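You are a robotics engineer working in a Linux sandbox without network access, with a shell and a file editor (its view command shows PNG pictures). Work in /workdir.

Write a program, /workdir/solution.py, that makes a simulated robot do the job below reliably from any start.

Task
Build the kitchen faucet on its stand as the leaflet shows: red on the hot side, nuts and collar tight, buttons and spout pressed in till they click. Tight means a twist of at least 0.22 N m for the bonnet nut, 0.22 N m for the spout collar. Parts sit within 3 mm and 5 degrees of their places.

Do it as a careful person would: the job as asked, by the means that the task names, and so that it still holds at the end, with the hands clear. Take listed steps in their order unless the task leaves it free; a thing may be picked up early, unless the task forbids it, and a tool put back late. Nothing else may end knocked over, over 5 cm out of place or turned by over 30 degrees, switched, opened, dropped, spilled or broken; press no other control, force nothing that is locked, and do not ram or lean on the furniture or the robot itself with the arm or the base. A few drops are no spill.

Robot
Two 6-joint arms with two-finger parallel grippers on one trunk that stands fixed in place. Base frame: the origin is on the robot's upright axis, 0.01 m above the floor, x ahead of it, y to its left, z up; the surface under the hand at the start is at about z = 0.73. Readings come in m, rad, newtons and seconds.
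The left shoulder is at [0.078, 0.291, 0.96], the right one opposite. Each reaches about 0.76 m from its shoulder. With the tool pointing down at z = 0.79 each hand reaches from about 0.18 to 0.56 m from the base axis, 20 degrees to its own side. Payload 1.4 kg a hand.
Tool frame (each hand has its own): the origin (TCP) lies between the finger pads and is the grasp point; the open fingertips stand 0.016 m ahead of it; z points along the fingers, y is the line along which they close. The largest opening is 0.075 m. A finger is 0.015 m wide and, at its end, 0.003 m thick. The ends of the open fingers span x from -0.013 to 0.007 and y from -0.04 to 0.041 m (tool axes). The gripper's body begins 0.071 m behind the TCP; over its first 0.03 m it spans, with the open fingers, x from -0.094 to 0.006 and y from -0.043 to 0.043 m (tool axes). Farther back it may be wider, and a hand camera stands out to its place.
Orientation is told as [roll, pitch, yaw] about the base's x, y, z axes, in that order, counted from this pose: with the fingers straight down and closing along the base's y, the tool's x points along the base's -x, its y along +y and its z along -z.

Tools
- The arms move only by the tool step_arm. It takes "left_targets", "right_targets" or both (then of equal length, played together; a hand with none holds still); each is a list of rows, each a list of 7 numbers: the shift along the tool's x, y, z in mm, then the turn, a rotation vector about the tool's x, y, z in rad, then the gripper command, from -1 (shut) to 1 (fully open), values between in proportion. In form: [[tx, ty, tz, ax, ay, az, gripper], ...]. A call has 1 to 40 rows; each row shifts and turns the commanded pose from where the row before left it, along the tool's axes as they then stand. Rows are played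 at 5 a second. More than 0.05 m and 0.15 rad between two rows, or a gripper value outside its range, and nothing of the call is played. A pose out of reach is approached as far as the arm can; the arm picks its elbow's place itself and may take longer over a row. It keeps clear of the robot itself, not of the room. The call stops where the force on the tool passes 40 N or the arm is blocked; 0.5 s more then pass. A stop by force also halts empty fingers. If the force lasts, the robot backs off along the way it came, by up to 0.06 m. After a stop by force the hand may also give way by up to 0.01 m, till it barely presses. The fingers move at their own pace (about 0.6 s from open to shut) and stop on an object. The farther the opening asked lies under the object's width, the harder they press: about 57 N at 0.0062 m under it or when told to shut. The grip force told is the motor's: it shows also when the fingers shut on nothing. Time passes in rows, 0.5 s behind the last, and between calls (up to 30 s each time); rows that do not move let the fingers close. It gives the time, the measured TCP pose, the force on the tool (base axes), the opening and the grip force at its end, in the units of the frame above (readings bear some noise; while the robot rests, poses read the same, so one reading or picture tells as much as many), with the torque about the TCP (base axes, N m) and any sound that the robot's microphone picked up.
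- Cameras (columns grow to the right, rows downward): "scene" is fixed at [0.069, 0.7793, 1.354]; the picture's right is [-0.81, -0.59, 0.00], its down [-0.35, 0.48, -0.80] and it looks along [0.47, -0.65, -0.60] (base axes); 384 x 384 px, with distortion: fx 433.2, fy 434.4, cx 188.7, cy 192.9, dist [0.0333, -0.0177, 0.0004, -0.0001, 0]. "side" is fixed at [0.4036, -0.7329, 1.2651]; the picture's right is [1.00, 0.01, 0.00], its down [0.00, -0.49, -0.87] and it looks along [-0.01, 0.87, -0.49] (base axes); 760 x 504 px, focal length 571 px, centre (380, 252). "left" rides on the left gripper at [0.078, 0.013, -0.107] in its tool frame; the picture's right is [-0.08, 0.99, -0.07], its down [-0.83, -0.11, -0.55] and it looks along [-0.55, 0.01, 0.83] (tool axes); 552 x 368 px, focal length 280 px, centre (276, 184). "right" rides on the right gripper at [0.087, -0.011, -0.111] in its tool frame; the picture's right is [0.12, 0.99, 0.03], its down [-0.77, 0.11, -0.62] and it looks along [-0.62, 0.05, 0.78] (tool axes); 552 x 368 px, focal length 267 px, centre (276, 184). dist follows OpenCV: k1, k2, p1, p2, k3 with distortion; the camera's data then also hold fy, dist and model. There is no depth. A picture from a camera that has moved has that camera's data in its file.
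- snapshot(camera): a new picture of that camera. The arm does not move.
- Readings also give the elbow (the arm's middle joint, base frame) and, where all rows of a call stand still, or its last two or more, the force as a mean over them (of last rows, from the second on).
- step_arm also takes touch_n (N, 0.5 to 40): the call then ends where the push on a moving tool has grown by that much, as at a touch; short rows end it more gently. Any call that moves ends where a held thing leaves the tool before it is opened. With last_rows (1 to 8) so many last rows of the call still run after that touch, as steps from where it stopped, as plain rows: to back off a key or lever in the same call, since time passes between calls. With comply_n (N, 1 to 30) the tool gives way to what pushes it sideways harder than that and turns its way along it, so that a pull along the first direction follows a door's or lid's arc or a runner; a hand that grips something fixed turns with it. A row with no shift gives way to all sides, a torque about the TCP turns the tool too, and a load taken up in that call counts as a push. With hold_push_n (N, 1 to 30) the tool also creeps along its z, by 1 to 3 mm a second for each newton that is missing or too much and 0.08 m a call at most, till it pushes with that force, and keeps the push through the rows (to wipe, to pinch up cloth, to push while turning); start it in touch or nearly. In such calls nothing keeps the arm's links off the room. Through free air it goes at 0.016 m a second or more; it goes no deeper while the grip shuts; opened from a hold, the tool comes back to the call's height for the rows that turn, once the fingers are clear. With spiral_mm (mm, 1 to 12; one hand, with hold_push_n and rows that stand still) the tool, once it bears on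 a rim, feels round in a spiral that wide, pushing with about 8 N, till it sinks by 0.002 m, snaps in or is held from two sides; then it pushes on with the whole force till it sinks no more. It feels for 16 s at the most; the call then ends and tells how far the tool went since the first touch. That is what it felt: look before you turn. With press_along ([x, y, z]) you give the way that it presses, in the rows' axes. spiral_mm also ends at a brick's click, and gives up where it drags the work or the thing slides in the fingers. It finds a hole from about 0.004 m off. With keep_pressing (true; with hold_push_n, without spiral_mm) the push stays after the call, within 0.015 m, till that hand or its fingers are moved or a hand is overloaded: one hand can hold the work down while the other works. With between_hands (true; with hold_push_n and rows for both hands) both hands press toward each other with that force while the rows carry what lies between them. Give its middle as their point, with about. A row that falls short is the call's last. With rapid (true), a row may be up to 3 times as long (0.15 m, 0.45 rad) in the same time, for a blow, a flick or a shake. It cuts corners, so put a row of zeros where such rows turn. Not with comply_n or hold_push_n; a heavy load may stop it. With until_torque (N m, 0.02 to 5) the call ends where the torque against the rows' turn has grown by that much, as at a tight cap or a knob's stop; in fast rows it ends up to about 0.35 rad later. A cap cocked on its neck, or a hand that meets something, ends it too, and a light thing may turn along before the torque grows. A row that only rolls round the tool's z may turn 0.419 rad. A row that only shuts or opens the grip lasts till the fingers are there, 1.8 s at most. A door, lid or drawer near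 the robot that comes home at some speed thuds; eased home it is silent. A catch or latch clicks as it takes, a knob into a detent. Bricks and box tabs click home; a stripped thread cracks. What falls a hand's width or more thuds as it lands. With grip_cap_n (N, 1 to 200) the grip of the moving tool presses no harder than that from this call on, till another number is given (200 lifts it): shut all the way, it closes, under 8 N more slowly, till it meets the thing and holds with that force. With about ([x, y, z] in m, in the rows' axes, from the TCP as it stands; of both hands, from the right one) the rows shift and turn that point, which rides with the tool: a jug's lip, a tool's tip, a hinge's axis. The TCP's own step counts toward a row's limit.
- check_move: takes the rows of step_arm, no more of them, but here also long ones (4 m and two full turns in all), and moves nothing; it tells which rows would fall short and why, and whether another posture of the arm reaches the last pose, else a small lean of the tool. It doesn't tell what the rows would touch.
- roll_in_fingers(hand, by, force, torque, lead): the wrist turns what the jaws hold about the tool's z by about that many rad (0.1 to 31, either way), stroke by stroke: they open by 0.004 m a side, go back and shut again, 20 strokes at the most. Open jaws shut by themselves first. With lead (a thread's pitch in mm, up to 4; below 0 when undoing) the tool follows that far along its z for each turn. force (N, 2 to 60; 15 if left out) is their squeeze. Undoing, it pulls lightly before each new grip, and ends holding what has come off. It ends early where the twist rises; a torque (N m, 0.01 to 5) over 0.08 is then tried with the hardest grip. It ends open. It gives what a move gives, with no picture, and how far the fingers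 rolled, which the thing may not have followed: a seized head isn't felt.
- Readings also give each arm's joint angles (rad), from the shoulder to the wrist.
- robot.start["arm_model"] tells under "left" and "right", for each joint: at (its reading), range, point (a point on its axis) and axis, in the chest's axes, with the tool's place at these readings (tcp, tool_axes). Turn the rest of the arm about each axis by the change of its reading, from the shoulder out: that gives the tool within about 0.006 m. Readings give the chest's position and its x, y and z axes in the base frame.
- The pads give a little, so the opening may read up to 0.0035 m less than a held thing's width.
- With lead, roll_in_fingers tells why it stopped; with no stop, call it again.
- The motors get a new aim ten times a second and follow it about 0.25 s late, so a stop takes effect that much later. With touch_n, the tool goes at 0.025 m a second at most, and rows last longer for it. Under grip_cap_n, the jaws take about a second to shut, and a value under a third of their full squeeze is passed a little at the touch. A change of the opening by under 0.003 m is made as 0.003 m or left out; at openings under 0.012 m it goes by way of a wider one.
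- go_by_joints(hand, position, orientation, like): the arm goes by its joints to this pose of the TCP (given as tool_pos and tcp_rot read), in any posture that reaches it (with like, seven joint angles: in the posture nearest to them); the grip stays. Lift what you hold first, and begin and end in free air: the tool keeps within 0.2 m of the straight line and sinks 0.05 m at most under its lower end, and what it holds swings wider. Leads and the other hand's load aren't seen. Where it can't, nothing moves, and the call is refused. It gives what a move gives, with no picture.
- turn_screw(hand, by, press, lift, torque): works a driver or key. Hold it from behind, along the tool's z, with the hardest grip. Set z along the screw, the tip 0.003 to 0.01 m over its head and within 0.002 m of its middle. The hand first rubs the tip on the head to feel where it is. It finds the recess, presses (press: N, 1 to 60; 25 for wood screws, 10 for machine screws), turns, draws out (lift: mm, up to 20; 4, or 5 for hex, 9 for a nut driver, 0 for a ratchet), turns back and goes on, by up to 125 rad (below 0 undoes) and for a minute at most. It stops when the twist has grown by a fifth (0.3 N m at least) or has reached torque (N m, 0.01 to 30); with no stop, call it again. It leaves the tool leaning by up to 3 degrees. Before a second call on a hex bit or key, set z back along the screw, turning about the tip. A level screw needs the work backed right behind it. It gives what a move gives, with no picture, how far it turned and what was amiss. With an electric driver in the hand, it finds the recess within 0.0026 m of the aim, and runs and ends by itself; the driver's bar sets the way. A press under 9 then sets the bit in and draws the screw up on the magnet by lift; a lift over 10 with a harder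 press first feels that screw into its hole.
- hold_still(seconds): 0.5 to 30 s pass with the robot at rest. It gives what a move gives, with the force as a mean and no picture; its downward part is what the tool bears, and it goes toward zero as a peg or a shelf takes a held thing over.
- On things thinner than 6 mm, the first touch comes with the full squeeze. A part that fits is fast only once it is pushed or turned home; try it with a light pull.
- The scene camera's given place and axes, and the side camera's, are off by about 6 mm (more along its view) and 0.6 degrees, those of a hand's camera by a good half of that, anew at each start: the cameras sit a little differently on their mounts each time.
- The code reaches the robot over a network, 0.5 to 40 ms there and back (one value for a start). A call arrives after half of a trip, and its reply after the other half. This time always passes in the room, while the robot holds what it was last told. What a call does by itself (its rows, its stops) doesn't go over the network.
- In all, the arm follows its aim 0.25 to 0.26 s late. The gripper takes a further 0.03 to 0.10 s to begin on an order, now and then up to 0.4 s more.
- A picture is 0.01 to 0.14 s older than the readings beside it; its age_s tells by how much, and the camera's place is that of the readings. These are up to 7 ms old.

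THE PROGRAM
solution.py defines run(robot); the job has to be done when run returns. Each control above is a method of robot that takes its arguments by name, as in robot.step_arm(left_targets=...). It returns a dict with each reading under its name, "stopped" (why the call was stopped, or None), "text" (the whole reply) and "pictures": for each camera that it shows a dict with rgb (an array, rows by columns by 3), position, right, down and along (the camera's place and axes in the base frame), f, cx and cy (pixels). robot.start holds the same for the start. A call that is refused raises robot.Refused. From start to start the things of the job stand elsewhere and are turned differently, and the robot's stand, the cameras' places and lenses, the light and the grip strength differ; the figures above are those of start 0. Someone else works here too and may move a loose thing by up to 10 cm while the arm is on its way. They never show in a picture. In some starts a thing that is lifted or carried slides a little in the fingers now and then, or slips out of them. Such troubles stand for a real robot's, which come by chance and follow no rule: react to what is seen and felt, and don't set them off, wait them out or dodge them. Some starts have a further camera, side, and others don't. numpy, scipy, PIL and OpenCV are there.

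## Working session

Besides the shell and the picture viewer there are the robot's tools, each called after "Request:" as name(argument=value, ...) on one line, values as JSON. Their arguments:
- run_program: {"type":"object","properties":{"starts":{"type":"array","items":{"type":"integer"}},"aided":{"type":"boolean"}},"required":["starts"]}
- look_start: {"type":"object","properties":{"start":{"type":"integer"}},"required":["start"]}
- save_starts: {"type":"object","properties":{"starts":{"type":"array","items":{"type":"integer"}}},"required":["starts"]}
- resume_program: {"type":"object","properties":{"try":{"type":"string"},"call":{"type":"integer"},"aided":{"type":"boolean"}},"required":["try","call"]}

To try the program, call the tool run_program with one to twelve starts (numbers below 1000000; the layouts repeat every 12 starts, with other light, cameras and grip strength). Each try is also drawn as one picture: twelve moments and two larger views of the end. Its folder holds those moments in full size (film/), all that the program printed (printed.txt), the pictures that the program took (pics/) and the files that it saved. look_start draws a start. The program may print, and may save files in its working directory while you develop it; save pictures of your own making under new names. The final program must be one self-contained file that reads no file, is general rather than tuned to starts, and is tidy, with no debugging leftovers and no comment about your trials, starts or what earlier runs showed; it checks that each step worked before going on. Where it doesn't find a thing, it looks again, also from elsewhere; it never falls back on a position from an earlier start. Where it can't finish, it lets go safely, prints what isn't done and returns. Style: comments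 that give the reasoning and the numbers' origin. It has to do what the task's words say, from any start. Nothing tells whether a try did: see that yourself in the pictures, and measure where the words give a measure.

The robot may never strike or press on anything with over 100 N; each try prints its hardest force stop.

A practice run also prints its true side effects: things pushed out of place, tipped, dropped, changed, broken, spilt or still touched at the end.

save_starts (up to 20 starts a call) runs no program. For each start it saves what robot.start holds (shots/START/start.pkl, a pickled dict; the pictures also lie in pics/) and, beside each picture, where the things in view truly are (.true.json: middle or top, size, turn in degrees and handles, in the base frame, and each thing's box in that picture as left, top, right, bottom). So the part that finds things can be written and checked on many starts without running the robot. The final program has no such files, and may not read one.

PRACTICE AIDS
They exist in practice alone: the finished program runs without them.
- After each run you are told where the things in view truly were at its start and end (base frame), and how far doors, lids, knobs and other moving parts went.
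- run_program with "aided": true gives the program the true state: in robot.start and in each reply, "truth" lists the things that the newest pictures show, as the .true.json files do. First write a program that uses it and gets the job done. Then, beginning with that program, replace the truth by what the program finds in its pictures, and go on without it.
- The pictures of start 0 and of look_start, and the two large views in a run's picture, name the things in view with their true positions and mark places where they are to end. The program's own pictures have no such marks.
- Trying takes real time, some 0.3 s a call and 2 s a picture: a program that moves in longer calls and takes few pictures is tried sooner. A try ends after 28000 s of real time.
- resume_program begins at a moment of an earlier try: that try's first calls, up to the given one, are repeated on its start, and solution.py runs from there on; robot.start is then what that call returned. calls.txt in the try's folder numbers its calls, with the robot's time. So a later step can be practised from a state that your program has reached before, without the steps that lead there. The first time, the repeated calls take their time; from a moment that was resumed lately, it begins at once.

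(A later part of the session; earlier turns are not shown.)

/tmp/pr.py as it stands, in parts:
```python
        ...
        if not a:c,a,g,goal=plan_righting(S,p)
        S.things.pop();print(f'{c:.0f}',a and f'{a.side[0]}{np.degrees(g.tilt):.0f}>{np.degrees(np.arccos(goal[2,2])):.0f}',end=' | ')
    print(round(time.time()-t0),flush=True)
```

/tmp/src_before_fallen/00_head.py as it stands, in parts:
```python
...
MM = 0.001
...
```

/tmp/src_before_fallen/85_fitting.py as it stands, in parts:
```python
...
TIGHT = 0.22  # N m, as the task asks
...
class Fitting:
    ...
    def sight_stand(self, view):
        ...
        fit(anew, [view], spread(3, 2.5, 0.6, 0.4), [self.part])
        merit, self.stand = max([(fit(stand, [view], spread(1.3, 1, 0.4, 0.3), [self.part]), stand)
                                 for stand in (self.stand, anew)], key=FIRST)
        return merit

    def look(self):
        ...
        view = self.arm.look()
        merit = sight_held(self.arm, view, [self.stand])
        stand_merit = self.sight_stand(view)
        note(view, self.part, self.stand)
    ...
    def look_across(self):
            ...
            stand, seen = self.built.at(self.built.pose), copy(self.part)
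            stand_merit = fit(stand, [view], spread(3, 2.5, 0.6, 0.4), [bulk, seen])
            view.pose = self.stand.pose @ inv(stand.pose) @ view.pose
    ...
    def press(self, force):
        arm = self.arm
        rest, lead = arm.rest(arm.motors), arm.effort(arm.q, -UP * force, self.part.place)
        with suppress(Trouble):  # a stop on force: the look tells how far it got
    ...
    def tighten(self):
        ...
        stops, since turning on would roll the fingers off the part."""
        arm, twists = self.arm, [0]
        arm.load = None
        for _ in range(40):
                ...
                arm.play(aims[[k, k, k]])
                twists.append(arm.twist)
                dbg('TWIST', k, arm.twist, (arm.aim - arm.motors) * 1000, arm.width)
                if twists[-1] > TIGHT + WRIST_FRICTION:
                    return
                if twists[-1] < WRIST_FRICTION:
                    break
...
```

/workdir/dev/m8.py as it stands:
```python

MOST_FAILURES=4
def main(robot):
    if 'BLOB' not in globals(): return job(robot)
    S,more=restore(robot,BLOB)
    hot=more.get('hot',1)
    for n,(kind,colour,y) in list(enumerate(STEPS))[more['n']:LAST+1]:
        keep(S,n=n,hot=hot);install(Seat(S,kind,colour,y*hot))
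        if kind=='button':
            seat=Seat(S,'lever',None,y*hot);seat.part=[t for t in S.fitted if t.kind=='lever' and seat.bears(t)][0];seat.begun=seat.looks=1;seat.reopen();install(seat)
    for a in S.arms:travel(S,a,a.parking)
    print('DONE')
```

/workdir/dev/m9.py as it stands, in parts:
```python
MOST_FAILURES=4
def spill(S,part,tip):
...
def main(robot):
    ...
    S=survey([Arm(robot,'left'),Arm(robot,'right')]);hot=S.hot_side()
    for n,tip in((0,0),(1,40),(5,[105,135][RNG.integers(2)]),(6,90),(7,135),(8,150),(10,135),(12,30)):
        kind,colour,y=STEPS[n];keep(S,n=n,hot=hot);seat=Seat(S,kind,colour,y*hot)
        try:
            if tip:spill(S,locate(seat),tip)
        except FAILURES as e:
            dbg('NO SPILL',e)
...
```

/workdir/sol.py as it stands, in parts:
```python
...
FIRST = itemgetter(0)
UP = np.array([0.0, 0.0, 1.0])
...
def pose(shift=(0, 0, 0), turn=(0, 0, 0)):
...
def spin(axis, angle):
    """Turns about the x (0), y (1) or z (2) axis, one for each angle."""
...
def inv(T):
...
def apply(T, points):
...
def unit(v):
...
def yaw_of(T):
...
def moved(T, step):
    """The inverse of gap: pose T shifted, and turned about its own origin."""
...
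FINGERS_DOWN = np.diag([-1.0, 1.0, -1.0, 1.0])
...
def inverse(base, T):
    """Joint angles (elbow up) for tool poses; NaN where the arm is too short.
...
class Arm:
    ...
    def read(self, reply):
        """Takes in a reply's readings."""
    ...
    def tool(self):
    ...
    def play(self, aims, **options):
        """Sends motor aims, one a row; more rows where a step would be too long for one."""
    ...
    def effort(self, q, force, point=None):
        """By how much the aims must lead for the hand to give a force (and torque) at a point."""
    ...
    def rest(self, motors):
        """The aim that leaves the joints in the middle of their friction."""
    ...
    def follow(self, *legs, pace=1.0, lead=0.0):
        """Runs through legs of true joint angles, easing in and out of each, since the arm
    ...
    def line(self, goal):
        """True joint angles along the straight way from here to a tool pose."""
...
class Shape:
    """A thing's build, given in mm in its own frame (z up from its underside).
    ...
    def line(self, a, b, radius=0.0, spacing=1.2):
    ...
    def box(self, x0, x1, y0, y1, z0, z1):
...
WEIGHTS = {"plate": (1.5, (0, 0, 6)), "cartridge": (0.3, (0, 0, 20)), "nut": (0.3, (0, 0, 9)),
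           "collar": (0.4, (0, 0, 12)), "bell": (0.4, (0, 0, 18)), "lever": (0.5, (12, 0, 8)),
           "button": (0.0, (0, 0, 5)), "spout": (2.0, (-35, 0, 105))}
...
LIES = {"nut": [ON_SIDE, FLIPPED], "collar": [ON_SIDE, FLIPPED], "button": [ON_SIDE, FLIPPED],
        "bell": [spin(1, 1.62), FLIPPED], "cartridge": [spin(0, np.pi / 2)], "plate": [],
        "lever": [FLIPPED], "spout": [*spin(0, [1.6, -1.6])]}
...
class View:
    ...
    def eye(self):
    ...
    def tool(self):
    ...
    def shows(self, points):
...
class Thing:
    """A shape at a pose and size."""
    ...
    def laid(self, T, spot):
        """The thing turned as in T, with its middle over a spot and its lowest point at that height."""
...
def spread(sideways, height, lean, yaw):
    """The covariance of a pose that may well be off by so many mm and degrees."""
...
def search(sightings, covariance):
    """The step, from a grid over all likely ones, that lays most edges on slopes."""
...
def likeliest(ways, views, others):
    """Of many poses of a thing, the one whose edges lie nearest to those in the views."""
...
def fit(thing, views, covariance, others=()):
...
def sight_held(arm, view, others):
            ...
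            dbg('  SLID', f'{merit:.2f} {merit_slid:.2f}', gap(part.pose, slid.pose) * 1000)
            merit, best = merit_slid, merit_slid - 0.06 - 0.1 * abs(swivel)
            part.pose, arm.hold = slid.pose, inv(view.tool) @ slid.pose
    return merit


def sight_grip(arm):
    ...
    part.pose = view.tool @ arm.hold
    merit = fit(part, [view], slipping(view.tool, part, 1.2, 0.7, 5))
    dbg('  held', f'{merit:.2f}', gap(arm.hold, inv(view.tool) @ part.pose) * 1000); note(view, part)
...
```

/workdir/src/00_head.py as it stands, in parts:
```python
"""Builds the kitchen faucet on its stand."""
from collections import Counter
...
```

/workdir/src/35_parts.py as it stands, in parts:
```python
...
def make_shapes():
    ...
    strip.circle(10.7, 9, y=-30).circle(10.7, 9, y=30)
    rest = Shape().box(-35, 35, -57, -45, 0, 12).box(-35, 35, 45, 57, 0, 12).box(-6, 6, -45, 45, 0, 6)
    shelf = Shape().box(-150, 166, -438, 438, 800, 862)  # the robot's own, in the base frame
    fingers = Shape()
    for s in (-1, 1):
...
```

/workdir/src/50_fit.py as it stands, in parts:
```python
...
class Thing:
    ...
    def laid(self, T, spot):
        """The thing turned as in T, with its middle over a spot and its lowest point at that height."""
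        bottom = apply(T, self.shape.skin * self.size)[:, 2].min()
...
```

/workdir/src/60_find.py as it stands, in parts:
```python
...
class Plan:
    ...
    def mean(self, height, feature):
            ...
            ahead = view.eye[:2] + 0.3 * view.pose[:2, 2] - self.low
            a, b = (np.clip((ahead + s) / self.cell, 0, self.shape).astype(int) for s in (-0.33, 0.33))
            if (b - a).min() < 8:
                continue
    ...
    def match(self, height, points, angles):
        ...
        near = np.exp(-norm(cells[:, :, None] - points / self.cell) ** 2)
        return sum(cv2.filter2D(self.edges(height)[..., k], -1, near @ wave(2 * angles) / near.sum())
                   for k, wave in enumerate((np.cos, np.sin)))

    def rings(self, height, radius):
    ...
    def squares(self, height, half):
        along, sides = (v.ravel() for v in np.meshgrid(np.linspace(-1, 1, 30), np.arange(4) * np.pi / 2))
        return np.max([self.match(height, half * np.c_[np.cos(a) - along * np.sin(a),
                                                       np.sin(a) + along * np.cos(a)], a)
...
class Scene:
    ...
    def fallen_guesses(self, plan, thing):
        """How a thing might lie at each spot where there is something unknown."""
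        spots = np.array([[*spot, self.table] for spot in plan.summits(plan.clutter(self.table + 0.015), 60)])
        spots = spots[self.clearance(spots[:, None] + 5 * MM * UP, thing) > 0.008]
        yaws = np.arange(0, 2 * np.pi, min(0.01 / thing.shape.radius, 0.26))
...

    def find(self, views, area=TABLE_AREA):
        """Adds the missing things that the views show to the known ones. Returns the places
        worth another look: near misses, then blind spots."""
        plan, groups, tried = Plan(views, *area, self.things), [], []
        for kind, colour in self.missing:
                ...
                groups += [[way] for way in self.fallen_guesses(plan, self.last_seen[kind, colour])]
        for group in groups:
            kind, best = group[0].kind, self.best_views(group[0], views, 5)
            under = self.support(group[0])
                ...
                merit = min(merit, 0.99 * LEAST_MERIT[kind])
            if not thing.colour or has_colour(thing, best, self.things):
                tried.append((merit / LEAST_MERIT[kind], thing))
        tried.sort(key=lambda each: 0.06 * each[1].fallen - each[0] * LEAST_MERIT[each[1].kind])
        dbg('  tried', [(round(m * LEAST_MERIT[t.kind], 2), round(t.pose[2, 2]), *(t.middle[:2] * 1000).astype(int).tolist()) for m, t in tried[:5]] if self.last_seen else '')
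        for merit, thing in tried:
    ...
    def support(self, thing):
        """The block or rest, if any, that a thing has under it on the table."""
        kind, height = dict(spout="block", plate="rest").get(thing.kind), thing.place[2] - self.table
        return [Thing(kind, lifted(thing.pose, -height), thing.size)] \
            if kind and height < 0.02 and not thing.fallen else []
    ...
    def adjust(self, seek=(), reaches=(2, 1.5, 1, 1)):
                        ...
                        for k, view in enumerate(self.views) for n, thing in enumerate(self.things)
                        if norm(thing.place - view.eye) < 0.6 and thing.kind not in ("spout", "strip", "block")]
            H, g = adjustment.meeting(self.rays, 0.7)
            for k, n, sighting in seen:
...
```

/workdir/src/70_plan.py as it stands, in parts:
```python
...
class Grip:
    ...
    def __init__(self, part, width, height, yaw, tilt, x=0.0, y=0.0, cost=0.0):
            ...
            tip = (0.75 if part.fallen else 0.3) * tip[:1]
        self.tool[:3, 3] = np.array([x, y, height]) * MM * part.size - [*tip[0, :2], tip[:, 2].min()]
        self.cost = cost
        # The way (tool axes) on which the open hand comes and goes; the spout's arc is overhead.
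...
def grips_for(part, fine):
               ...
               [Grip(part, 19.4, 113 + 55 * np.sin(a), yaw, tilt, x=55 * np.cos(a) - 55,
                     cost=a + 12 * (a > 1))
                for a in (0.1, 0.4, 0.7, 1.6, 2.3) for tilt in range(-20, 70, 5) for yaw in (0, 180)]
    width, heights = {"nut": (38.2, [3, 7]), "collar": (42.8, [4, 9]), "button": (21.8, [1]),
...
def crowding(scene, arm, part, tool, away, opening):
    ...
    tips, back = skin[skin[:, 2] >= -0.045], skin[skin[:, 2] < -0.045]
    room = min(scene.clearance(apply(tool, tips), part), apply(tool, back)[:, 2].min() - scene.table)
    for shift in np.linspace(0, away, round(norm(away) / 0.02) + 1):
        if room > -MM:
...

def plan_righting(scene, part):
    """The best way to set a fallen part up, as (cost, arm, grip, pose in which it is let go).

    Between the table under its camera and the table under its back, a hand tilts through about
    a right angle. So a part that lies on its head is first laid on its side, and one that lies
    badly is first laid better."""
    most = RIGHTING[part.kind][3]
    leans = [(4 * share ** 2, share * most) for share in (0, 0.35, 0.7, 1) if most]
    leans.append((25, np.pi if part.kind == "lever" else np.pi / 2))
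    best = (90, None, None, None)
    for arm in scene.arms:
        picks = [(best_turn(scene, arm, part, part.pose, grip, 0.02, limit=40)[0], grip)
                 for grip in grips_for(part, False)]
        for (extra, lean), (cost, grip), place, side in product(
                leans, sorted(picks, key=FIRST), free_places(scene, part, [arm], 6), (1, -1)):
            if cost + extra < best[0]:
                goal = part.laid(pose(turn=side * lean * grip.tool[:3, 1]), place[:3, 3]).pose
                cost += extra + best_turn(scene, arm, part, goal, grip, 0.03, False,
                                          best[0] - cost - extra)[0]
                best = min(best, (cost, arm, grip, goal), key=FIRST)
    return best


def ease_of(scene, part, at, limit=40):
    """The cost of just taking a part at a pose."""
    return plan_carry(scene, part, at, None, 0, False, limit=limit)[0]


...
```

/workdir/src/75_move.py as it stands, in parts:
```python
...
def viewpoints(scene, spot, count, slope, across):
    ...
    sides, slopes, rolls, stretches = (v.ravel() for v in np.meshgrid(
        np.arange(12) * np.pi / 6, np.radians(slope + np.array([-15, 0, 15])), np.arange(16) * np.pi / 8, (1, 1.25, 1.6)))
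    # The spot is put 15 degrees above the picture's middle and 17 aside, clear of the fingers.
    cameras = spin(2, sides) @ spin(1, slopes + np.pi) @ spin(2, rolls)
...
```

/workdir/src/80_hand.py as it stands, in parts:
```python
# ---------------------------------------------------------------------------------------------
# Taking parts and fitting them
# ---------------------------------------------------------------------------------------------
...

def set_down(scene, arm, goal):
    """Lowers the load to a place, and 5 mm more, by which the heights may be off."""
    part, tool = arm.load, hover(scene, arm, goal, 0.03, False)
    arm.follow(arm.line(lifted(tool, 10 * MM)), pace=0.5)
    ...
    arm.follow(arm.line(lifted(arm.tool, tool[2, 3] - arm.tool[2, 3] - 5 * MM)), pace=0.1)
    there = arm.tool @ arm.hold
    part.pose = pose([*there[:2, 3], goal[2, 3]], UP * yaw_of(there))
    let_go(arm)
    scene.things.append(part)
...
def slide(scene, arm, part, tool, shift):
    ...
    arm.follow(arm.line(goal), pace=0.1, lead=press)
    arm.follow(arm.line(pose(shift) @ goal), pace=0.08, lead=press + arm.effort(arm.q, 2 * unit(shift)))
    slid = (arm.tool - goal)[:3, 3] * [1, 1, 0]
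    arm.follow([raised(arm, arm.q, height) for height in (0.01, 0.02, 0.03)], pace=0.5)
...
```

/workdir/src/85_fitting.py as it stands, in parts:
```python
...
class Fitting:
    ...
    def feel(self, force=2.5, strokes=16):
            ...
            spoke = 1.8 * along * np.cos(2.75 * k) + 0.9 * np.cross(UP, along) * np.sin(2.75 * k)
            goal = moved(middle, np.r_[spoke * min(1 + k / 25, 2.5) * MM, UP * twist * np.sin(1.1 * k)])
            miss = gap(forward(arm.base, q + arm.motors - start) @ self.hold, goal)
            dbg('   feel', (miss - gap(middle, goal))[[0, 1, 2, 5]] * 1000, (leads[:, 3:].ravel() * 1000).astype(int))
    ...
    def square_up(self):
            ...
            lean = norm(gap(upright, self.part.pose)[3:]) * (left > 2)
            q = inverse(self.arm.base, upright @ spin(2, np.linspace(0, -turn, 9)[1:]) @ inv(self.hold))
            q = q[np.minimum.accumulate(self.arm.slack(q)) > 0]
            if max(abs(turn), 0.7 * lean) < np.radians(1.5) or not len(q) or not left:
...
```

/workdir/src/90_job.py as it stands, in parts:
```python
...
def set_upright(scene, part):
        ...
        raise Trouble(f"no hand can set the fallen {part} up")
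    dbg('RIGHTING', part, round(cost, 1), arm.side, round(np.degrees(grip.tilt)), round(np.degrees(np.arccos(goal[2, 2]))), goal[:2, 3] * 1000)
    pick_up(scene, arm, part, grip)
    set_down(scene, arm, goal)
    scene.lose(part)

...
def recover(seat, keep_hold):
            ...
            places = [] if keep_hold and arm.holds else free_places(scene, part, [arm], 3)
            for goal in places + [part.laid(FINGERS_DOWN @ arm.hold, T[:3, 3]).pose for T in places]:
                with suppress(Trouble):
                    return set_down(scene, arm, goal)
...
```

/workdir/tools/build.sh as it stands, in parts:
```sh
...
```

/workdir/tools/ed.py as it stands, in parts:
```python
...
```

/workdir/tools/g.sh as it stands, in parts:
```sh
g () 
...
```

```bash
cd /workdir && PYTHONPATH=tools python3 - <<'E'
from ed import *
s=open('src/70_plan.py').read()
a=s.index('def plan_righting');b=s.index('def ease_of')
s=s[:a]+'''def plan_righting(scene, part):
    """The best way to set a fallen part up, as (cost, arm, grip, pose in which it is let go).

    Between the table under its camera and the table under its back, a hand tilts through about
    a right angle. So a part that lies on its head is first laid on its side, and one that points
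    the wrong way is first turned round."""
    most = RIGHTING[part.kind][3]
    ends = [(4 * share ** 2, share * most, 0) for share in (0, 0.35, 0.7, 1) if most]
    ends += [(25, np.pi / 2, 0)] * int(part.pose[2, 2] < -0.7 and part.kind != "lever")
    ends += [(60 - 6 * turn, 0, turn) for turn in (3, 2.5, 2, 1.5, 1)]
    best = (90, None, None, None)
    for arm in scene.arms:
        picks = [(best_turn(scene, arm, part, part.pose, grip, 0.02, limit=40)[0], grip)
                 for grip in grips_for(part, False)]
        for (extra, lean, turn), (cost, grip), place, side in product(
                ends, sorted(picks, key=FIRST), free_places(scene, part, [arm], 4), (1, -1)):
            if cost + extra < best[0]:
                lie = spin(2, side * turn) @ part.pose if turn \\
                    else pose(turn=side * lean * grip.tool[:3, 1])
                goal = part.laid(lie, place[:3, 3]).pose
                cost += extra + best_turn(scene, arm, part, goal, grip, 0.03, turn > 0,
                                          best[0] - cost - extra)[0]
                best = min(best, (cost, arm, grip, (goal, turn > 0)), key=FIRST)
    return best


'''.replace('(cost, arm, grip, pose in which it is let go)','(cost, arm, grip, where to set it down)')+s[b:]
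open('src/70_plan.py','w').write(s)
sub('src/80_hand.py','def set_down(scene, arm, goal):','def set_down(scene, arm, goal, exact=False):','hover(scene, arm, goal, 0.03, False)','hover(scene, arm, goal, 0.03, exact)',
'''    there = arm.tool @ arm.hold
    part.pose = pose([*there[:2, 3], goal[2, 3]], UP * yaw_of(there))
''','''    part.pose = arm.tool @ arm.hold
    if not part.fallen:
        part.pose = pose([*part.place[:2], goal[2, 3]], UP * yaw_of(part.pose))
''')
sub('src/90_job.py','    set_down(scene, arm, goal)\n    scene.lose','    set_down(scene, arm, *goal)\n    scene.lose','round(np.degrees(np.arccos(goal[2, 2]))), goal[:2, 3] * 1000','round(np.degrees(np.arccos(goal[0][2, 2]))), goal[0][:2, 3] * 1000')
sub('/tmp/pr.py','S.things.pop();','S.things.pop();goal=goal[0] if type(goal) is tuple else goal;')
E
tools/build.sh dev/m9.py; sed -i "s/^S=state.*/S=state('044_start3',357);S.failed_tools=[];S.things=[t for t in S.things if t.kind not in('nut','cartridge','bell')]/" /tmp/pr.py; (timeout 400 ./py /tmp/pr.py "[('bell',0),('bell',1)]" > /tmp/o1 2>&1 & timeout 400 ./py /tmp/pr.py "[('lever',0),('spout',0)]" >/tmp/o2 2>&1; wait); cat /tmp/o1 /tmp/o2
```

```text
bell 0 (0.555, 0.477): 45 l115>93 | 42 l120>93 | 4 l65>10 | 0 l-35>0 | 1 l-50>10 | 11 l75>20 | 7
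bell 0 (0.584, 0.147): 45 l115>93 | 14 l-70>29 | 1 l-45>10 | 2 l-60>20 | 4 r-35>0 | 42 l120>93 | 7
bell 1 (0.555, 0.477): 25 l-125>90 | 1
bell 1 (0.584, 0.147): 25 l-125>90 | 2
lever 0 (0.555, 0.477): 90 None | 48 l-155>180 | 44 l-135>180 | 45 l-150>180 | 48 l-135>180 | 15 l-140>66 | 1
lever 0 (0.584, 0.147): 45 l-165>180 | 90 None | 43 l-140>180 | 46 l-150>180 | 55 l-130>180 | 5 l-135>66 | 1
spout 0 (0.555, 0.477): 10 l-40>0 | 90 None | 90 None | 12 l-75>0 | 2 l-40>0 | 3 l-55>0 | 3
spout 0 (0.584, 0.147): 90 None | 90 None | 90 None | 2 l-45>0 | 5 l-65>0 | 1 l-40>0 | 2
```

```bash
cd /workdir && cat > /tmp/pr2.py <<'E'
from dv import *
sol.dbg=lambda*a:0
S=state('044_start3',357);S.failed_tools=[];S.things=[t for t in S.things if t.kind not in WEIGHTS]
for kind in('spout','lever'):
 for xy in[(.53,.52),(.42,-.0)]:
  for yaw in np.arange(6)*1.047:
    p=Thing(kind,np.eye(4),S.size).laid(spin(2,yaw)@LIES[kind][0],np.r_[xy,S.table]);S.things.append(p)
    seat=Seat(S,kind,None,0)
    print(round(np.degrees(yaw)),[(round(min(min(best_turn(S,a,p,p.pose,g,.02,limit=40)[0] for g in grips_for(p,False)),99)),len(free_places(S,p,[a],4))) for a in S.arms],kind=='spout' and round(min(99,plan_carry(S,p,p.pose,seat.pose,seat.rise,False,limit=60)[0])),round(plan_righting(S,p)[0]),end='; ');S.things.pop()
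  print()
E
./py /tmp/pr2.py | tr -d ' '
```

```text
0[(1,4),(99,4)]243;60[(0,4),(99,4)]9944;120[(9,4),(99,4)]9955;180[(10,4),(99,4)]9952;240[(0,4),(99,4)]142;300[(0,4),(99,4)]442;
0[(0,3),(0,3)]9942;60[(0,3),(0,3)]1442;120[(0,2),(0,2)]442;180[(0,2),(0,2)]442;240[(0,2),(0,2)]142;300[(0,2),(0,2)]242;
0[(99,4),(99,4)]False90;60[(99,4),(99,4)]False90;120[(3,4),(99,4)]False45;180[(0,4),(99,4)]False45;240[(0,4),(99,4)]False42;300[(99,4),(99,4)]False90;
0[(0,4),(0,4)]False5;60[(0,4),(0,4)]False42;120[(0,4),(0,4)]False9;180[(0,4),(0,4)]False45;240[(0,4),(0,4)]False5;300[(0,4),(0,4)]False5;
```

```bash
cd /workdir && PYTHONPATH=tools python3 - <<'E'
from ed import *
sub('dev/m9.py','MOST_FAILURES=4','MOST_FAILURES=3','((0,0),(1,40),(5,[105,135][RNG.integers(2)]),(6,90),(7,135),(8,150),(10,135),(12,30))','((0,0),(1,40),(5,0),(8,100),(10,88),(12,20))',
'''            if tip:spill(S,locate(seat),tip)
''','''            for _ in range(2*bool(tip)):
                p=locate(seat) if seat.name not in S.missing else (locate(seat),S.things[-1])[1]
                if p.fallen:break
                spill(S,p,tip)
''')
E
tools/build.sh dev/m9.py
```

```text
(no output)
```

Request:
run_program(starts=[0,9,11], aided=true)

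```text
start 0: the program ran to its end; ended at 1431 s after 715 calls; force stops 0; side effects: none; picture: runs/045_start0/film.png
truly, at the start (base frame, m): deck plate middle [0.591, 0.14, 0.748], turned -79.0 degrees; hot cartridge middle [0.318, 0.411, 0.761], turned 73.0 degrees; trim bell middle [0.548, -0.078, 0.747], turned -118.0 degrees; faucet lever middle [0.342, 0.079, 0.738], turned 149.0 degrees; cold cartridge middle [0.525, 0.473, 0.761], turned -48.0 degrees; trim bell middle [0.397, -0.263, 0.747], turned 13.0 degrees; faucet lever middle [0.37, -0.053, 0.738], turned 108.0 degrees; bonnet nut middle [0.229, 0.372, 0.739], turned -168.0 degrees; hot button middle [0.532, 0.294, 0.736], turned -15.0 degrees; bonnet nut middle [0.386, 0.131, 0.739], turned -21.0 degrees; cold button middle [0.486, 0.432, 0.736], turned -110.0 degrees; spout collar middle [0.408, 0.36, 0.743], turned -81.0 degrees; gooseneck spout middle [0.637, -0.205, 0.821], turned -173.0 degrees
truly, at the end (base frame, m): deck plate middle [0.477, 0.141, 0.778], turned -83.0 degrees; hot cartridge middle [0.462, 0.243, 0.809], turned -83.0 degrees; trim bell middle [0.548, -0.078, 0.747], turned -118.0 degrees; faucet lever middle [0.459, 0.269, 0.825], turned 98.0 degrees; cold cartridge middle [0.525, 0.473, 0.761], turned -48.0 degrees; trim bell middle [0.397, -0.263, 0.747], turned 13.0 degrees; faucet lever middle [0.37, -0.053, 0.738], turned 108.0 degrees; bonnet nut middle [0.229, 0.372, 0.739], turned -168.0 degrees; hot button middle [0.462, 0.245, 0.84], turned -4.0 degrees; bonnet nut middle [0.386, 0.131, 0.739], turned -21.0 degrees; cold button middle [0.486, 0.432, 0.736], turned -110.0 degrees; spout collar middle [0.476, 0.142, 0.797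], turned -152.0 degrees; gooseneck spout middle [0.423, 0.135, 0.873], turned -83.0 degrees; leaflet middle [0.789, 0.292, 0.859], turned -74.0 degrees
DONE

start 9: the program ran to its end; ended at 1530 s after 814 calls; force stops 1, the hardest at 40 N; side effects: none; picture: runs/045_start9/film.png
truly, at the start (base frame, m): deck plate middle [0.568, 0.212, 0.755], turned -68.0 degrees; hot cartridge middle [0.351, 0.159, 0.766], turned -27.0 degrees; trim bell middle [0.668, -0.101, 0.753], turned -179.0 degrees; faucet lever middle [0.355, -0.13, 0.745], turned 175.0 degrees; cold cartridge middle [0.512, 0.357, 0.766], turned 135.0 degrees; trim bell middle [0.505, -0.02, 0.753], turned 15.0 degrees; faucet lever middle [0.293, 0.062, 0.745], turned 148.0 degrees; bonnet nut middle [0.657, 0.495, 0.746], turned 137.0 degrees; hot button middle [0.359, 0.283, 0.743], turned -88.0 degrees; bonnet nut middle [0.287, 0.276, 0.746], turned -135.0 degrees; cold button middle [0.439, 0.441, 0.743], turned -74.0 degrees; spout collar middle [0.384, 0.38, 0.75], turned -108.0 degrees; gooseneck spout middle [0.621, -0.147, 0.824], turned -171.0 degrees
truly, at the end (base frame, m): deck plate middle [0.448, 0.2, 0.783], turned -81.0 degrees; hot cartridge middle [0.434, 0.293, 0.811], turned 100.0 degrees; trim bell middle [0.668, -0.101, 0.753], turned -179.0 degrees; faucet lever middle [0.355, -0.13, 0.745], turned 175.0 degrees; cold cartridge middle [0.512, 0.357, 0.766], turned 135.0 degrees; trim bell middle [0.505, -0.02, 0.753], turned 15.0 degrees; faucet lever middle [0.352, -0.022, 0.745], turned 15.0 degrees; bonnet nut middle [0.657, 0.507, 0.746], turned 135.0 degrees; hot button middle [0.434, 0.293, 0.841], turned -93.0 degrees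; bonnet nut middle [0.287, 0.276, 0.746], turned -135.0 degrees; cold button middle [0.439, 0.441, 0.743], turned -74.0 degrees; spout collar middle [0.449, 0.199, 0.801], turned 116.0 degrees; gooseneck spout middle [0.399, 0.192, 0.872], turned -82.0 degrees
GAVE UP lever
DONE

start 11: the program ran to its end; ended at 1002 s after 374 calls; force stops 0; side effects: none; picture: runs/045_start11/film.png
truly, at the start (base frame, m): deck plate middle [0.593, 0.295, 0.751], turned -97.0 degrees; hot cartridge middle [0.532, 0.381, 0.763], turned -81.0 degrees; trim bell middle [0.356, -0.093, 0.75], turned -153.0 degrees; faucet lever middle [0.356, -0.002, 0.741], turned -149.0 degrees; cold cartridge middle [0.304, 0.286, 0.763], turned -144.0 degrees; trim bell middle [0.481, -0.211, 0.75], turned -178.0 degrees; faucet lever middle [0.605, 0.091, 0.741], turned -147.0 degrees; bonnet nut middle [0.467, 0.632, 0.742], turned 49.0 degrees; hot button middle [0.354, 0.387, 0.739], turned 9.0 degrees; bonnet nut middle [0.483, 0.546, 0.742], turned 44.0 degrees; cold button middle [0.635, 0.53, 0.739], turned 125.0 degrees; spout collar middle [0.431, 0.487, 0.746], turned -3.0 degrees; gooseneck spout middle [0.61, -0.094, 0.822], turned -176.0 degrees
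truly, at the end (base frame, m): deck plate middle [0.468, 0.262, 0.78], turned -86.0 degrees; hot cartridge middle [0.462, 0.361, 0.81], turned -86.0 degrees; trim bell middle [0.356, -0.093, 0.75], turned -153.0 degrees; faucet lever middle [0.356, -0.002, 0.741], turned -149.0 degrees; cold cartridge middle [0.304, 0.286, 0.763], turned -144.0 degrees; trim bell middle [0.481, -0.211, 0.75], turned -178.0 degrees; faucet lever middle [0.226, 0.164, 0.748], turned 172.0 degrees; bonnet nut middle [0.467, 0.632, 0.742], turned 49.0 degrees; hot button middle [0.354, 0.387, 0.739], turned 9.0 degrees; bonnet nut middle [0.483, 0.546, 0.742], turned 44.0 degrees; cold button middle [0.635, 0.53, 0.739], turned 125.0 degrees; spout collar middle [0.468, 0.263, 0.798], turned -103.0 degrees; gooseneck spout middle [0.61, -0.094, 0.822], turned -176.0 degrees; leaflet middle [0.828, 0.277, 0.876], turned -94.0 degrees
ind]
                      ~~~~~~~~~~~~~~~~~~~~~~~^^^^^^^^^^^
KeyError: 'block'
```

```bash
cd /workdir; for r in $(ls runs | tail -3); do echo == $r; grep -E "SPILT|SPILL|RIGHTING|TROUBLE|GAVE|HOME|real s|Error| found|PART spout" runs/$r/dbg.txt | awk '$1>70' | cut -c1-130; done
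```

```text
== 045_start0
106 HOME [0.5 0.9 0.5 1.4 -6.1 0.1]
121 SPILT red cartridge 40 0.06 [300. 200.]
131 found red cartridge 1.38 [294.3 225.8 743.3]
131 RIGHTING red cartridge 0.4 right -40 0 [444. -152.]
165 found red cartridge 1.65 [442.9 -152.6 733.8]
213 HOME [0.7 -0.7 0. -0.3 0.6 -25.2]
304 HOME [0.3 0. 0.1 0.6 -0.7 -515. ]
316 SPILT lever 100 0.27999999999999997 [364. 424.]
326 found lever 1.51 [370.5 68.9 735.4]
340 SPILT lever 100 0.27999999999999997 [364. 424.]
350 found lever 1.49 [369.1 75.6 734.2]
429 HOME [0.7 0.9 0. -0.6 0. 29.5]
446 SPILT red button 88 0.12 [396. 424.]
457 found red button 1.66 [365.2 434.2 744.7]
457 RIGHTING red button 26.9 left 145 90 [311. 88.]
491 found red button 1.32 [311.3 89.4 746.1]
491 RIGHTING red button 1.1 right -45 12 [427. -168.]
526 found red button 1.57 [426.1 -167.9 733.9]
555 TROUBLE stopped in row 6 (left hand): the held thing left the tool; the commanded pose is now the measured one
567 found red button 1.60 [307.7 38.7 735.9]
624 SPILT spout 20 0.07999999999999999 [300. 232.]
637 found spout 1.42 [316. 182.8 749. ]
637 PART spout 7.4 ('left', -80)
691 PART spout 1.6 ('left', 10)
715 HOME [-0.5 -0.7 0.3 4.6 -3.8 -5.1]
715 real s 1829
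== 045_start11
117 HOME [-1. 0.1 0.5 8.2 4.2 -3137.5]
120 NO SPILL the red cartridge is turned another way
154 HOME [2.1 -0.4 0. -1.3 -1.6 -3106.6]
249 HOME [0.5 0.1 0.1 0.3 -0.8 -260.7]
266 SPILT lever 100 0.07999999999999999 [300. 136.]
374 Traceback (most recent call last): File "solution.py", line 2876, in run try: main(Rec(robot)) ~~~~^^^^^^^^^^^^ File "solution
374 real s 1067
== 045_start9
103 HOME [-0.6 1.2 0.1 -6.8 6.7 3140.7]
118 SPILT red cartridge 40 0.06 [396. -72.]
131 found red cartridge 1.53 [404.7 -69.4 755. ]
131 RIGHTING red cartridge 0.6 right -40 0 [460. -168.]
159 found red cartridge 1.54 [457.2 -168.5 745.5]
217 HOME [1.1 -0.7 0. -0.3 0.3 -36.6]
315 HOME [0.1 -0.5 0. 0.3 -0.7 -507.4]
329 SPILT lever 100 0.18 [636. 376.]
340 found lever 1.54 [630.2 454.4 758.9]
340 RIGHTING lever 43.1 left -160 179 [306. -44.8]
370 found lever 1.44 [308.2 -42.1 762.7]
370 RIGHTING lever 43.5 left -160 177 [646.9 378.8]
402 found lever 1.15 [636.8 373. 747.7]
480 TROUBLE the lever has slipped
554 TROUBLE the lever has slipped
626 TROUBLE the lever has slipped
626 GAVE UP lever the lever has slipped
655 NO SPILL stopped in row 3 (left hand): the force on the tool passed its limit at 40 N (the readings are from after the stop); 
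718 NO SPILL list index out of range
718 PART spout 4.7 ('right', 60)
785 PART spout 1.5 ('left', 0)
814 HOME [0.5 -0.4 -0.1 0.3 -6.9 -32.8]
814 real s 1641
```

```bash
cd /workdir && . tools/g.sh; grep Traceback runs/045_start11/dbg.txt | sed 's/[~^]//g; s/File "solution.py", //g' | tail -c 700; g 045_start11 266 374 | sed 's/np.float64//g' | grep tried | cut -c1-150 | head -4; g 045_start9 370 440 | sed 's/np.float64//g'| cut -c1-170; g 045_start9 626 660 | cut -c1-170; ./py /tmp/w.py 045_start9 "lever" 60 395 403 a; echo; ./py /tmp/w.py 045_start11 "lever" 60 267 280 b;  ./py -c "
import cv2,numpy as np
I=[cv2.imread(f'v/{n}.png') for n in 'ab'];w=max(i.shape[1] for i in I);cv2.imwrite('v/a.png',np.vstack([np.pad(i,((0,0),(0,w-i.shape[1]),(0,0))) for i in I]))"
```

```text
374 Traceback (most recent call last): line 2876, in run try: main(Rec(robot))  line 2909, in main spill(S,p,tip)  line 2886, in spill cost,arm,grip=plan_carry(S,part,part.pose,None,0,False);grips_for=g0  line 1642, in plan_carry for grip in sorted(grips_for(part, fine), key=lambda grip: grip.cost + abs(grip.tilt)):  line 1559, in grips_for width, heights = {"nut": (38.2, [3, 7]), "collar": (42.8, [4, 9]), "button": (21.8, [1]),  "bell": (49, [19, 11])}[part.kind]  KeyError: 'block'
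276 tried [((0.54), 1, 366, -2), ((0.26), 1, 202, 170), ((0.26), 1, 236, 158), (
286 tried [((0.54), 1, 366, -2), ((0.26), 1, 202, 170), ((0.26), 1, 236, 158), (
294 tried [((0.54), 1, 366, -2), ((0.27), 1, 236, 158), ((0.3), -1, 234, 158), (
294 tried [((0.55), 1, 362, 2), ((0.35), 1, 776, 263), ((0.26), 1, 49, 549), ((0
370 tried [((0.56), -1, 318, -37), ((0.46), 1, 352, -138), ((0.45), 1, 316, -37), (np.floa
370 found lever 1.44 [308.2 -42.1 762.7]
370 RIGHTING lever 43.5 left -160 177 [646.9 378.8]
374 loose lever 0.57 [0. 0.4 -1.8 33.5 15.4 31.4]
379 loose lever 0.57 [-1.3 -2.4 -0.3 7.4 8.3 -22.6]
379 pick miss [-1.8 -4.3 -1.3 6.1 6.4 -22.8]
381 loose lever 0.58 [-1.3 -0.1 -0.3 -2.2 5.5 -8.2]
381 pick miss [-1.5 0.3 -1.3 15. 20.5 -7.5]
382 width 0.0123 0.011253825809174715
383 lift [0. 0. 20.] [0.5 1.9 18.1]
384 held 0.64 [-0.7 -0.5 0.1 11.9 1.7 34.3]
391 SEARCH [('lever', None)] [641.1 377. ]
402 tried [((0.45), 1, 625, 370), ((0.48), -1, 641, 365), ((0.39), 1, 651, 514), (np.float
402 found lever 1.15 [636.8 373. 747.7]
402 PART lever 3.1 ('left', 25)
405 loose lever 0.43 [3.1 5.1 0.7 -0.5 2.5 45.9]
413 loose lever 0.47 [2.3 0.8 1.1 -0.1 -2.7 -1.7]
413 pick miss [2.9 0.6 -0.4 -7.2 -6. -3.1]
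415 loose lever 0.46 [-0.5 -0.1 -0.2 -1.8 0.6 -0.5]
415 pick miss [0.5 0.3 -0.5 -9.7 2.3 -3.8]
416 width 0.0345 0.0356371150623866
417 lift [0. 0. 20.] [1.5 -0.3 19.9]
418 held 0.54 [-3.3 -0.1 0.3 -0.1 -28.5 4.4]
420 look 0.50 0.62 h 35.4 [6.5 -2.2] [8 -16 -7]
422 look 0.50 0.58 h 27.2 [-0.4 0. ] [14 -7 -9]
424 look 0.49 0.60 h 27.3 [-1.9 0.4] [7 3 6]
426 look 0.50 0.59 h 22.2 [-0.6 0.6] [8 -14 5]
426 DIP 21.299999999999997 0.9 1.5 ('T', 430, 319, 105, 99.0, 178)
428 look 0.49 0.57 h 16.7 [0.1 2.3] [19 -28 -2]
428 FELT 21.299999999999997 -4.6 2.0 ('T', 430, 318, 99, 99.0, 177)
430 look 0.47 0.57 h 15.2 [-0. 2.4] [22 -35 -2]
430 DIP 13.299999999999997 1.9 2.0 ('T', 430, 317, 98, 99.0, 177)
439 look 0.49 0.58 h 11.1 [-0.5 2.5] [-11 -44 -10]
439 FELT 13.299999999999997 -2.2 2.8 ('T', 430, 318, 94, 100.0, 176)
626 TROUBLE the lever has slipped
626 GAVE UP lever the lever has slipped
633 STATE {'n': 10, 'hot': 1}
637 loose red button 0.62 [3. -0. -2.7 0.1 2. -0.5]
646 loose red button 0.58 [2.5 -0.3 -1.4 -0.3 -0.6 0.2]
646 pick miss [5.4 -0.1 0.2 1.7 -13.4 3.4]
652 loose red button 0.57 [-0.1 0.8 -0.7 0.6 -0.1 -0.2]
652 pick miss [5.7 -0. 0.5 0.5 -12.8 3. ]
655 >> step_arm ['stopped in row 3 (left hand): the force on the tool passed its limit at 40 N (the readings are from af
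655 NO SPILL stopped in row 3 (left hand): the force on the tool passed its limit at 40 N (the readings are from after t
655 PART red button 11.5 ('left', 35)
655 RELAY [572. 440.] left 40 2.5 0.6
658 loose red button 0.67 [-0.2 -2.4 2. -0.6 0.9 1.3]
395 ([0.62, 0.378, 0.745], -162.0, 180); 398 ; 402 ; 
270 ([0.356, -0.002, 0.741], -149.0, 0); 273 ([0.226, 0.164, 0.748], 172.0, 90); 276 ; 279 ; 
```

View /workdir/v/a.png

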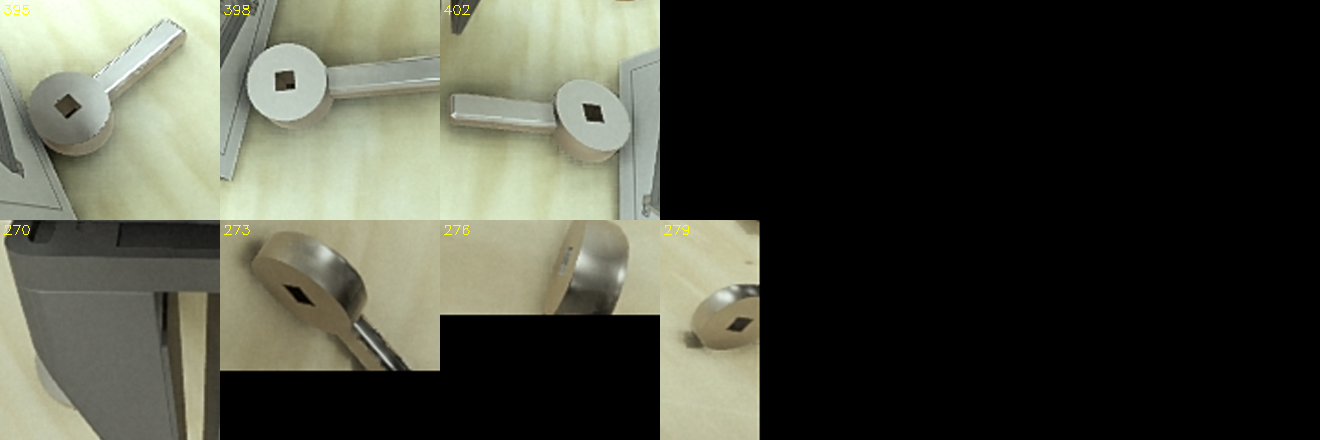

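```bash
cd /workdir && for r in $(ls runs | awk -F_ '$1>=20'); do [ -f runs/$r/dbg.txt ] && awk -v r=$r '/ PART | RIGHTING /{p=$3" "$4} /STATE/{n++} />>.*held thing left/{printf "%s:%s@%s  ", r,p,$1} END{print n > "/dev/stderr"}' runs/$r/dbg.txt 2>>/tmp/ns; done; echo; awk '{s+=$1}END{print s" steps"}' /tmp/ns; rm /tmp/ns; df -h /workdir | tail -1
```

```text
020_start0:nut 0.3@93  020_start0:collar 0.4@324  024_start0:blue button@111  029_start1:nut 1.1@604  029_start1:nut 1.1@612  029_start1:nut 1.1@623  029_start1:nut 1.1@645  029_start1:nut 1.1@655  029_start1:nut 1.1@675  029_start1:nut 1.1@685  029_start1:nut 1.1@696  029_start1:nut 1.1@706  029_start1:nut 1.1@783  029_start1:nut 1.1@835  029_start1:nut 1.1@844  029_start10:nut 1.3@421  029_start7:bell 0.6@544  030_start4:@101  042_start97:nut 14.3@288  042_start97:nut 2.6@425  043_start98:bell 3.6@620  044_start3:bell 25.0@454  045_start0:red button@555  
579 steps
/dev/vda        252G   16G   67G  19% /
```

```bash
cd /workdir && PYTHONPATH=tools python3 - <<'E'
from ed import *
sub('src/60_find.py','''            if not thing.colour or has_colour(thing, best, self.things):
                tried.append((merit / LEAST_MERIT[kind], thing))
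        tried.sort(key=lambda each: 0.06 * each[1].fallen - each[0] * LEAST_MERIT[each[1].kind])
''','''            if thing.fallen and kind == "button":  # on its head it shows only a small hole more
                merit -= 0.06 * -thing.pose[2, 2]
            if not thing.colour or has_colour(thing, best, self.things):
                tried.append((merit / LEAST_MERIT[kind], thing))
        tried.sort(key=lambda each: -each[0] * LEAST_MERIT[each[1].kind])
''')
s=open('src/60_find.py').read()
a=s.index('        for group in groups:\n');b=s.index('        tried.sort(')
s=s[:a]+'        tried = [self.judge(group, views) for group in groups]\n'+s[b:]
s=s.replace('plan, groups, tried = Plan(views, *area, self.things), [], []','plan, groups = Plan(views, *area, self.things), []')
s=s.replace('''    def find(self, views, area=TABLE_AREA):''','''    def judge(self, ways, views):
        """Fits the likeliest of some poses of a thing: (merit as a share of the least, thing)."""
        kind, views = ways[0].kind, self.best_views(ways[0], views, 5)
        under = self.support(ways[0])
        thing, others = likeliest(ways, views[:3], under), self.things + under
        lean = 2 if thing.fallen else 0.05 + (kind == "spout")
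        doubt = spread(3 if kind == "cartridge" else 1.5, 0.8, lean, 4)
        merit = fit_loose(thing, views, doubt, others)
        if thing.name in self.last_seen:  # later views may be some millimetres apart
            merit = np.mean([merit] + [fit(copy(thing), [view], spread(1.5, 1.5, 0.3, 0.5), others)
                                       for view in views])
        if thing.fallen and kind == "button":  # on its head it shows only a small hole more
            merit += 0.06 * thing.pose[2, 2]
        if thing.fallen and len(views) < 2:  # in a single view, much passes for a fallen part
            merit = min(merit, 0.99 * LEAST_MERIT[kind])
        if thing.colour and not has_colour(thing, views, self.things):
            merit = 0
        return merit / LEAST_MERIT[kind], thing

    def find(self, views, area=TABLE_AREA):''')
open('src/60_find.py','w').write(s)
sub('src/85_fitting.py','''        arm, twists = self.arm, [0]
''','''        arm = self.arm
''','''                twists.append(arm.twist)
''','','if twists[-1] > TIGHT','if arm.twist > TIGHT','if twists[-1] < WRIST','if arm.twist < WRIST')
E
cat > tools/final.py <<'E'
"src -> final.py without the development lines"
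import glob,re
s=''.join(open(f).read() for f in sorted(glob.glob('/workdir/src/*.py')))
s='\n'.join(l for l in s.split('\n') if not re.match(r'\s*(dbg\(|note\(|\[note\(|self\.groups)',l))
for a,b in[('stand_merit = self.sight_stand','self.sight_stand'),('stand_merit = fit(','fit('),('merit = sight_held(self','sight_held(self'),
 ('    merit = fit(part, [view], slipping(view.tool, part, 1.2','    fit(part, [view], slipping(view.tool, part, 1.2'),
 ('''        merit, self.stand = max([(fit(stand, [view], spread(1.3, 1, 0.4, 0.3), [self.part]), stand)
                                 for stand in (self.stand, anew)], key=FIRST)
        return merit
''','''        near = spread(1.3, 1, 0.4, 0.3)
        self.stand = max(self.stand, anew, key=lambda stand: fit(stand, [view], near, [self.part]))
'''),
 ('''            merit, best = merit_slid, merit_slid - 0.06 - 0.1 * abs(swivel)
            part.pose, arm.hold = slid.pose, inv(view.tool) @ slid.pose
    return merit
''','''            best = merit_slid - 0.06 - 0.1 * abs(swivel)
            part.pose, arm.hold = slid.pose, inv(view.tool) @ slid.pose
''')]:
    assert s.count(a)==1,a
    s=s.replace(a,b)
s=re.sub(r'\n+(# -{20,}\n# [A-Z])',r'\n\n\n\1',s).rstrip()+'\n'
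assert not re.search(r'dbg\(|note\(|truth|keep\(|traceback',s)
open('/workdir/final.py','w').write(s)
for n,l in enumerate(s.split('\n'),1):
    if len(l)>100:print(n,len(l),l.strip()[:60])
E
tools/build.sh dev/m8.py; python3 tools/final.py; python3 tools/lint.py final.py; wc final.py
```

```text
574 102 rest = Shape().box(-35, 35, -57, -45, 0, 12).box(-35, 35, 45
752 104 """The thing turned as in T, with its middle over a spot and
1118 103 a, b = (np.clip((ahead + s) / self.cell, 0, self.shape).asty
1142 101 return sum(cv2.filter2D(self.edges(height)[..., k], -1, near
1150 105 along, sides = (v.ravel() for v in np.meshgrid(np.linspace(-
1267 110 spots = np.array([[*spot, self.table] for spot in plan.summi
1374 101 kind, height = dict(spout="block", plate="rest").get(thing.k
1461 112 if norm(thing.place - view.eye) < 0.6 and thing.kind not in 
1518 101 self.tool[:3, 3] = np.array([x, y, height]) * MM * part.size
1560 101 for a in (0.1, 0.4, 0.7, 1.6, 2.3) for tilt in range(-20, 70
1564 104 return [Grip(part, width, z, 0, tilt, cost=0.3 * k + (part.k
1585 101 room = min(scene.clearance(apply(tool, tips), part), apply(t
1850 122 np.arange(12) * np.pi / 6, np.radians(slope + np.array([-15,
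2155 104 arm.follow(arm.line(pose(shift) @ goal), pace=0.08, lead=pre
2392 104 goal = moved(middle, np.r_[spoke * min(1 + k / 25, 2.5) * MM
2463 104 q = inverse(self.arm.base, upright @ spin(2, np.linspace(0, 
2734 101 for goal in places + [part.laid(FINGERS_DOWN @ arm.hold, T[:
unused {'run'}
unread set()
unset set()
  2786  17474 136137 final.py
```

```bash
cd /workdir && PYTHONPATH=tools python3 - <<'E'
from ed import *
sub('src/00_head.py','"""Builds the kitchen faucet on its stand."""','''"""Builds the kitchen faucet on its stand, step by step as the leaflet shows.

The arms are soft and their readings are degrees off, while the parts have about half a
millimetre of play. So the hands' cameras first survey the table, which calibrates the arms and
finds the parts. Each part is then taken by sight, aimed at its seat in pictures that show both,
felt in, pressed or screwed home, and checked by its click, its twist or a look from the side.
A part that has been moved or has slipped away is sought, set up if it has fallen over, and
taken again.

Lengths are in metres and angles in radians, unless mm or degrees are named.
"""''')
sub('src/35_parts.py','''    rest = Shape().box(-35, 35, -57, -45, 0, 12).box(-35, 35, 45, 57, 0, 12).box(-6, 6, -45, 45, 0, 6)
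''','''    rest = Shape().box(-35, 35, -57, -45, 0, 12).box(-35, 35, 45, 57, 0, 12)
    rest.box(-6, 6, -45, 45, 0, 6)
''')
sub('src/50_fit.py','"""The thing turned as in T, with its middle over a spot and its lowest point at that height."""','"""The thing turned as in T, resting at a spot\'s height with its middle over it."""')
sub('src/60_find.py','''            a, b = (np.clip((ahead + s) / self.cell, 0, self.shape).astype(int) for s in (-0.33, 0.33))
''','''            a, b = np.clip((ahead + [[-0.33], [0.33]]) / self.cell, 0, self.shape).astype(int)
''','''        return sum(cv2.filter2D(self.edges(height)[..., k], -1, near @ wave(2 * angles) / near.sum())
                   for k, wave in enumerate((np.cos, np.sin)))
''','''        return sum(cv2.filter2D(self.edges(height)[..., k], -1, near @ wave(2 * angles))
                   for k, wave in enumerate((np.cos, np.sin))) / near.sum()
''','''        along, sides = (v.ravel() for v in np.meshgrid(np.linspace(-1, 1, 30), np.arange(4) * np.pi / 2))
''','''        along, sides = np.tile(np.linspace(-1, 1, 30), 4), np.repeat(np.arange(4) * np.pi / 2, 30)
''','''        spots = np.array([[*spot, self.table] for spot in plan.summits(plan.clutter(self.table + 0.015), 60)])
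''','''        spots = plan.summits(plan.clutter(self.table + 0.015), 60)
        spots = np.insert(spots, 2, self.table, axis=1)
''','''        kind, height = dict(spout="block", plate="rest").get(thing.kind), thing.place[2] - self.table
''','''        kind = dict(spout="block", plate="rest").get(thing.kind)
        height = thing.place[2] - self.table
''','''< 0.6 and thing.kind not in ("spout", "strip", "block")]''','''< 0.6
                        and thing.kind not in ("spout", "strip", "block")]''')
sub('src/70_plan.py','''        self.tool[:3, 3] = np.array([x, y, height]) * MM * part.size - [*tip[0, :2], tip[:, 2].min()]
''','''        spot = np.array([x, y, height]) * MM * part.size
        self.tool[:3, 3] = spot - [*tip[0, :2], tip[:, 2].min()]
''','''                     cost=a + 12 * (a > 1))
                for a in (0.1, 0.4, 0.7, 1.6, 2.3) for tilt''','''                     cost=a + 12 * (a > 1)) for a in (0.1, 0.4, 0.7, 1.6, 2.3)
                for tilt''','''0, tilt, cost=0.3 * k + (part''','''0, tilt,
                 cost=0.3 * k + (part''','''    room = min(scene.clearance(apply(tool, tips), part), apply(tool, back)[:, 2].min() - scene.table)
''','''    room = min(scene.clearance(apply(tool, tips), part),
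               apply(tool, back)[:, 2].min() - scene.table)
''')
sub('src/75_move.py','np.array([-15, 0, 15])), np.arange(16)','np.array([-15, 0, 15])),\n        np.arange(16)')
sub('src/80_hand.py','''    arm.follow(arm.line(pose(shift) @ goal), pace=0.08, lead=press + arm.effort(arm.q, 2 * unit(shift)))
''','''    pull = arm.effort(arm.q, 2 * unit(shift))
    arm.follow(arm.line(pose(shift) @ goal), pace=0.08, lead=press + pull)
''','# Taking parts and fitting them','# Taking parts and setting them down')
sub('src/85_fitting.py','''            goal = moved(middle, np.r_[spoke * min(1 + k / 25, 2.5) * MM, UP * twist * np.sin(1.1 * k)])
''','''            spoke *= min(1 + k / 25, 2.5) * MM
            goal = moved(middle, np.r_[spoke, UP * twist * np.sin(1.1 * k)])
''','''            q = inverse(self.arm.base, upright @ spin(2, np.linspace(0, -turn, 9)[1:]) @ inv(self.hold))
''','''            poses = upright @ spin(2, np.linspace(0, -turn, 9)[1:])
            q = inverse(self.arm.base, poses @ inv(self.hold))
''')
sub('src/90_job.py','''            for goal in places + [part.laid(FINGERS_DOWN @ arm.hold, T[:3, 3]).pose for T in places]:
''','''            as_held = [part.laid(FINGERS_DOWN @ arm.hold, T[:3, 3]).pose for T in places]
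            for goal in places * (part.kind != "spout") + as_held:
''')
E
tools/build.sh dev/m8.py; python3 tools/final.py; cat /tmp/sv.py | head -30; (./py /tmp/sv.py 043_start94 043_start95 > /tmp/o1 2>&1 & ./py /tmp/sv.py 043_start96 043_start98 > /tmp/o2 2>&1; wait); cat /tmp/o1 /tmp/o2 | cut -c1-250
```

```text
from dv import *
import time
sol.dbg=lambda*a:0
for run in sys.argv[1:]:
    t0=time.time();L=getlog(run);R=Replay(L);arms=[Arm(R,h) for h in('left','right')]
    S=Scene(arms,sweep(arms,0))
    for _ in range(2):S.find(S.views);S.adjust()
    T=alltruth(L);out=[]
    for t in S.things:
        if t.kind in('stand','strip'):continue
        c=[u for u in T if u.name==t.name];u=min(c,key=lambda u:norm(u.place-t.place))
        d=norm((u.place-t.place)[:2])*1000;y=np.degrees(wrap(yaw_of(u.pose)-yaw_of(t.pose),PERIODS.get(t.kind,1e-9)))
        if d>15 or abs(y)>8:out.append((str(t),round(d),round(y)))
    print(run,'missing',S.missing,out,round(time.time()-t0),flush=True)
043_start94 missing [] [] 18
043_start95 missing [] [] 16
043_start96 missing [('nut', None)] [] 19
043_start98 missing [] [] 19
```

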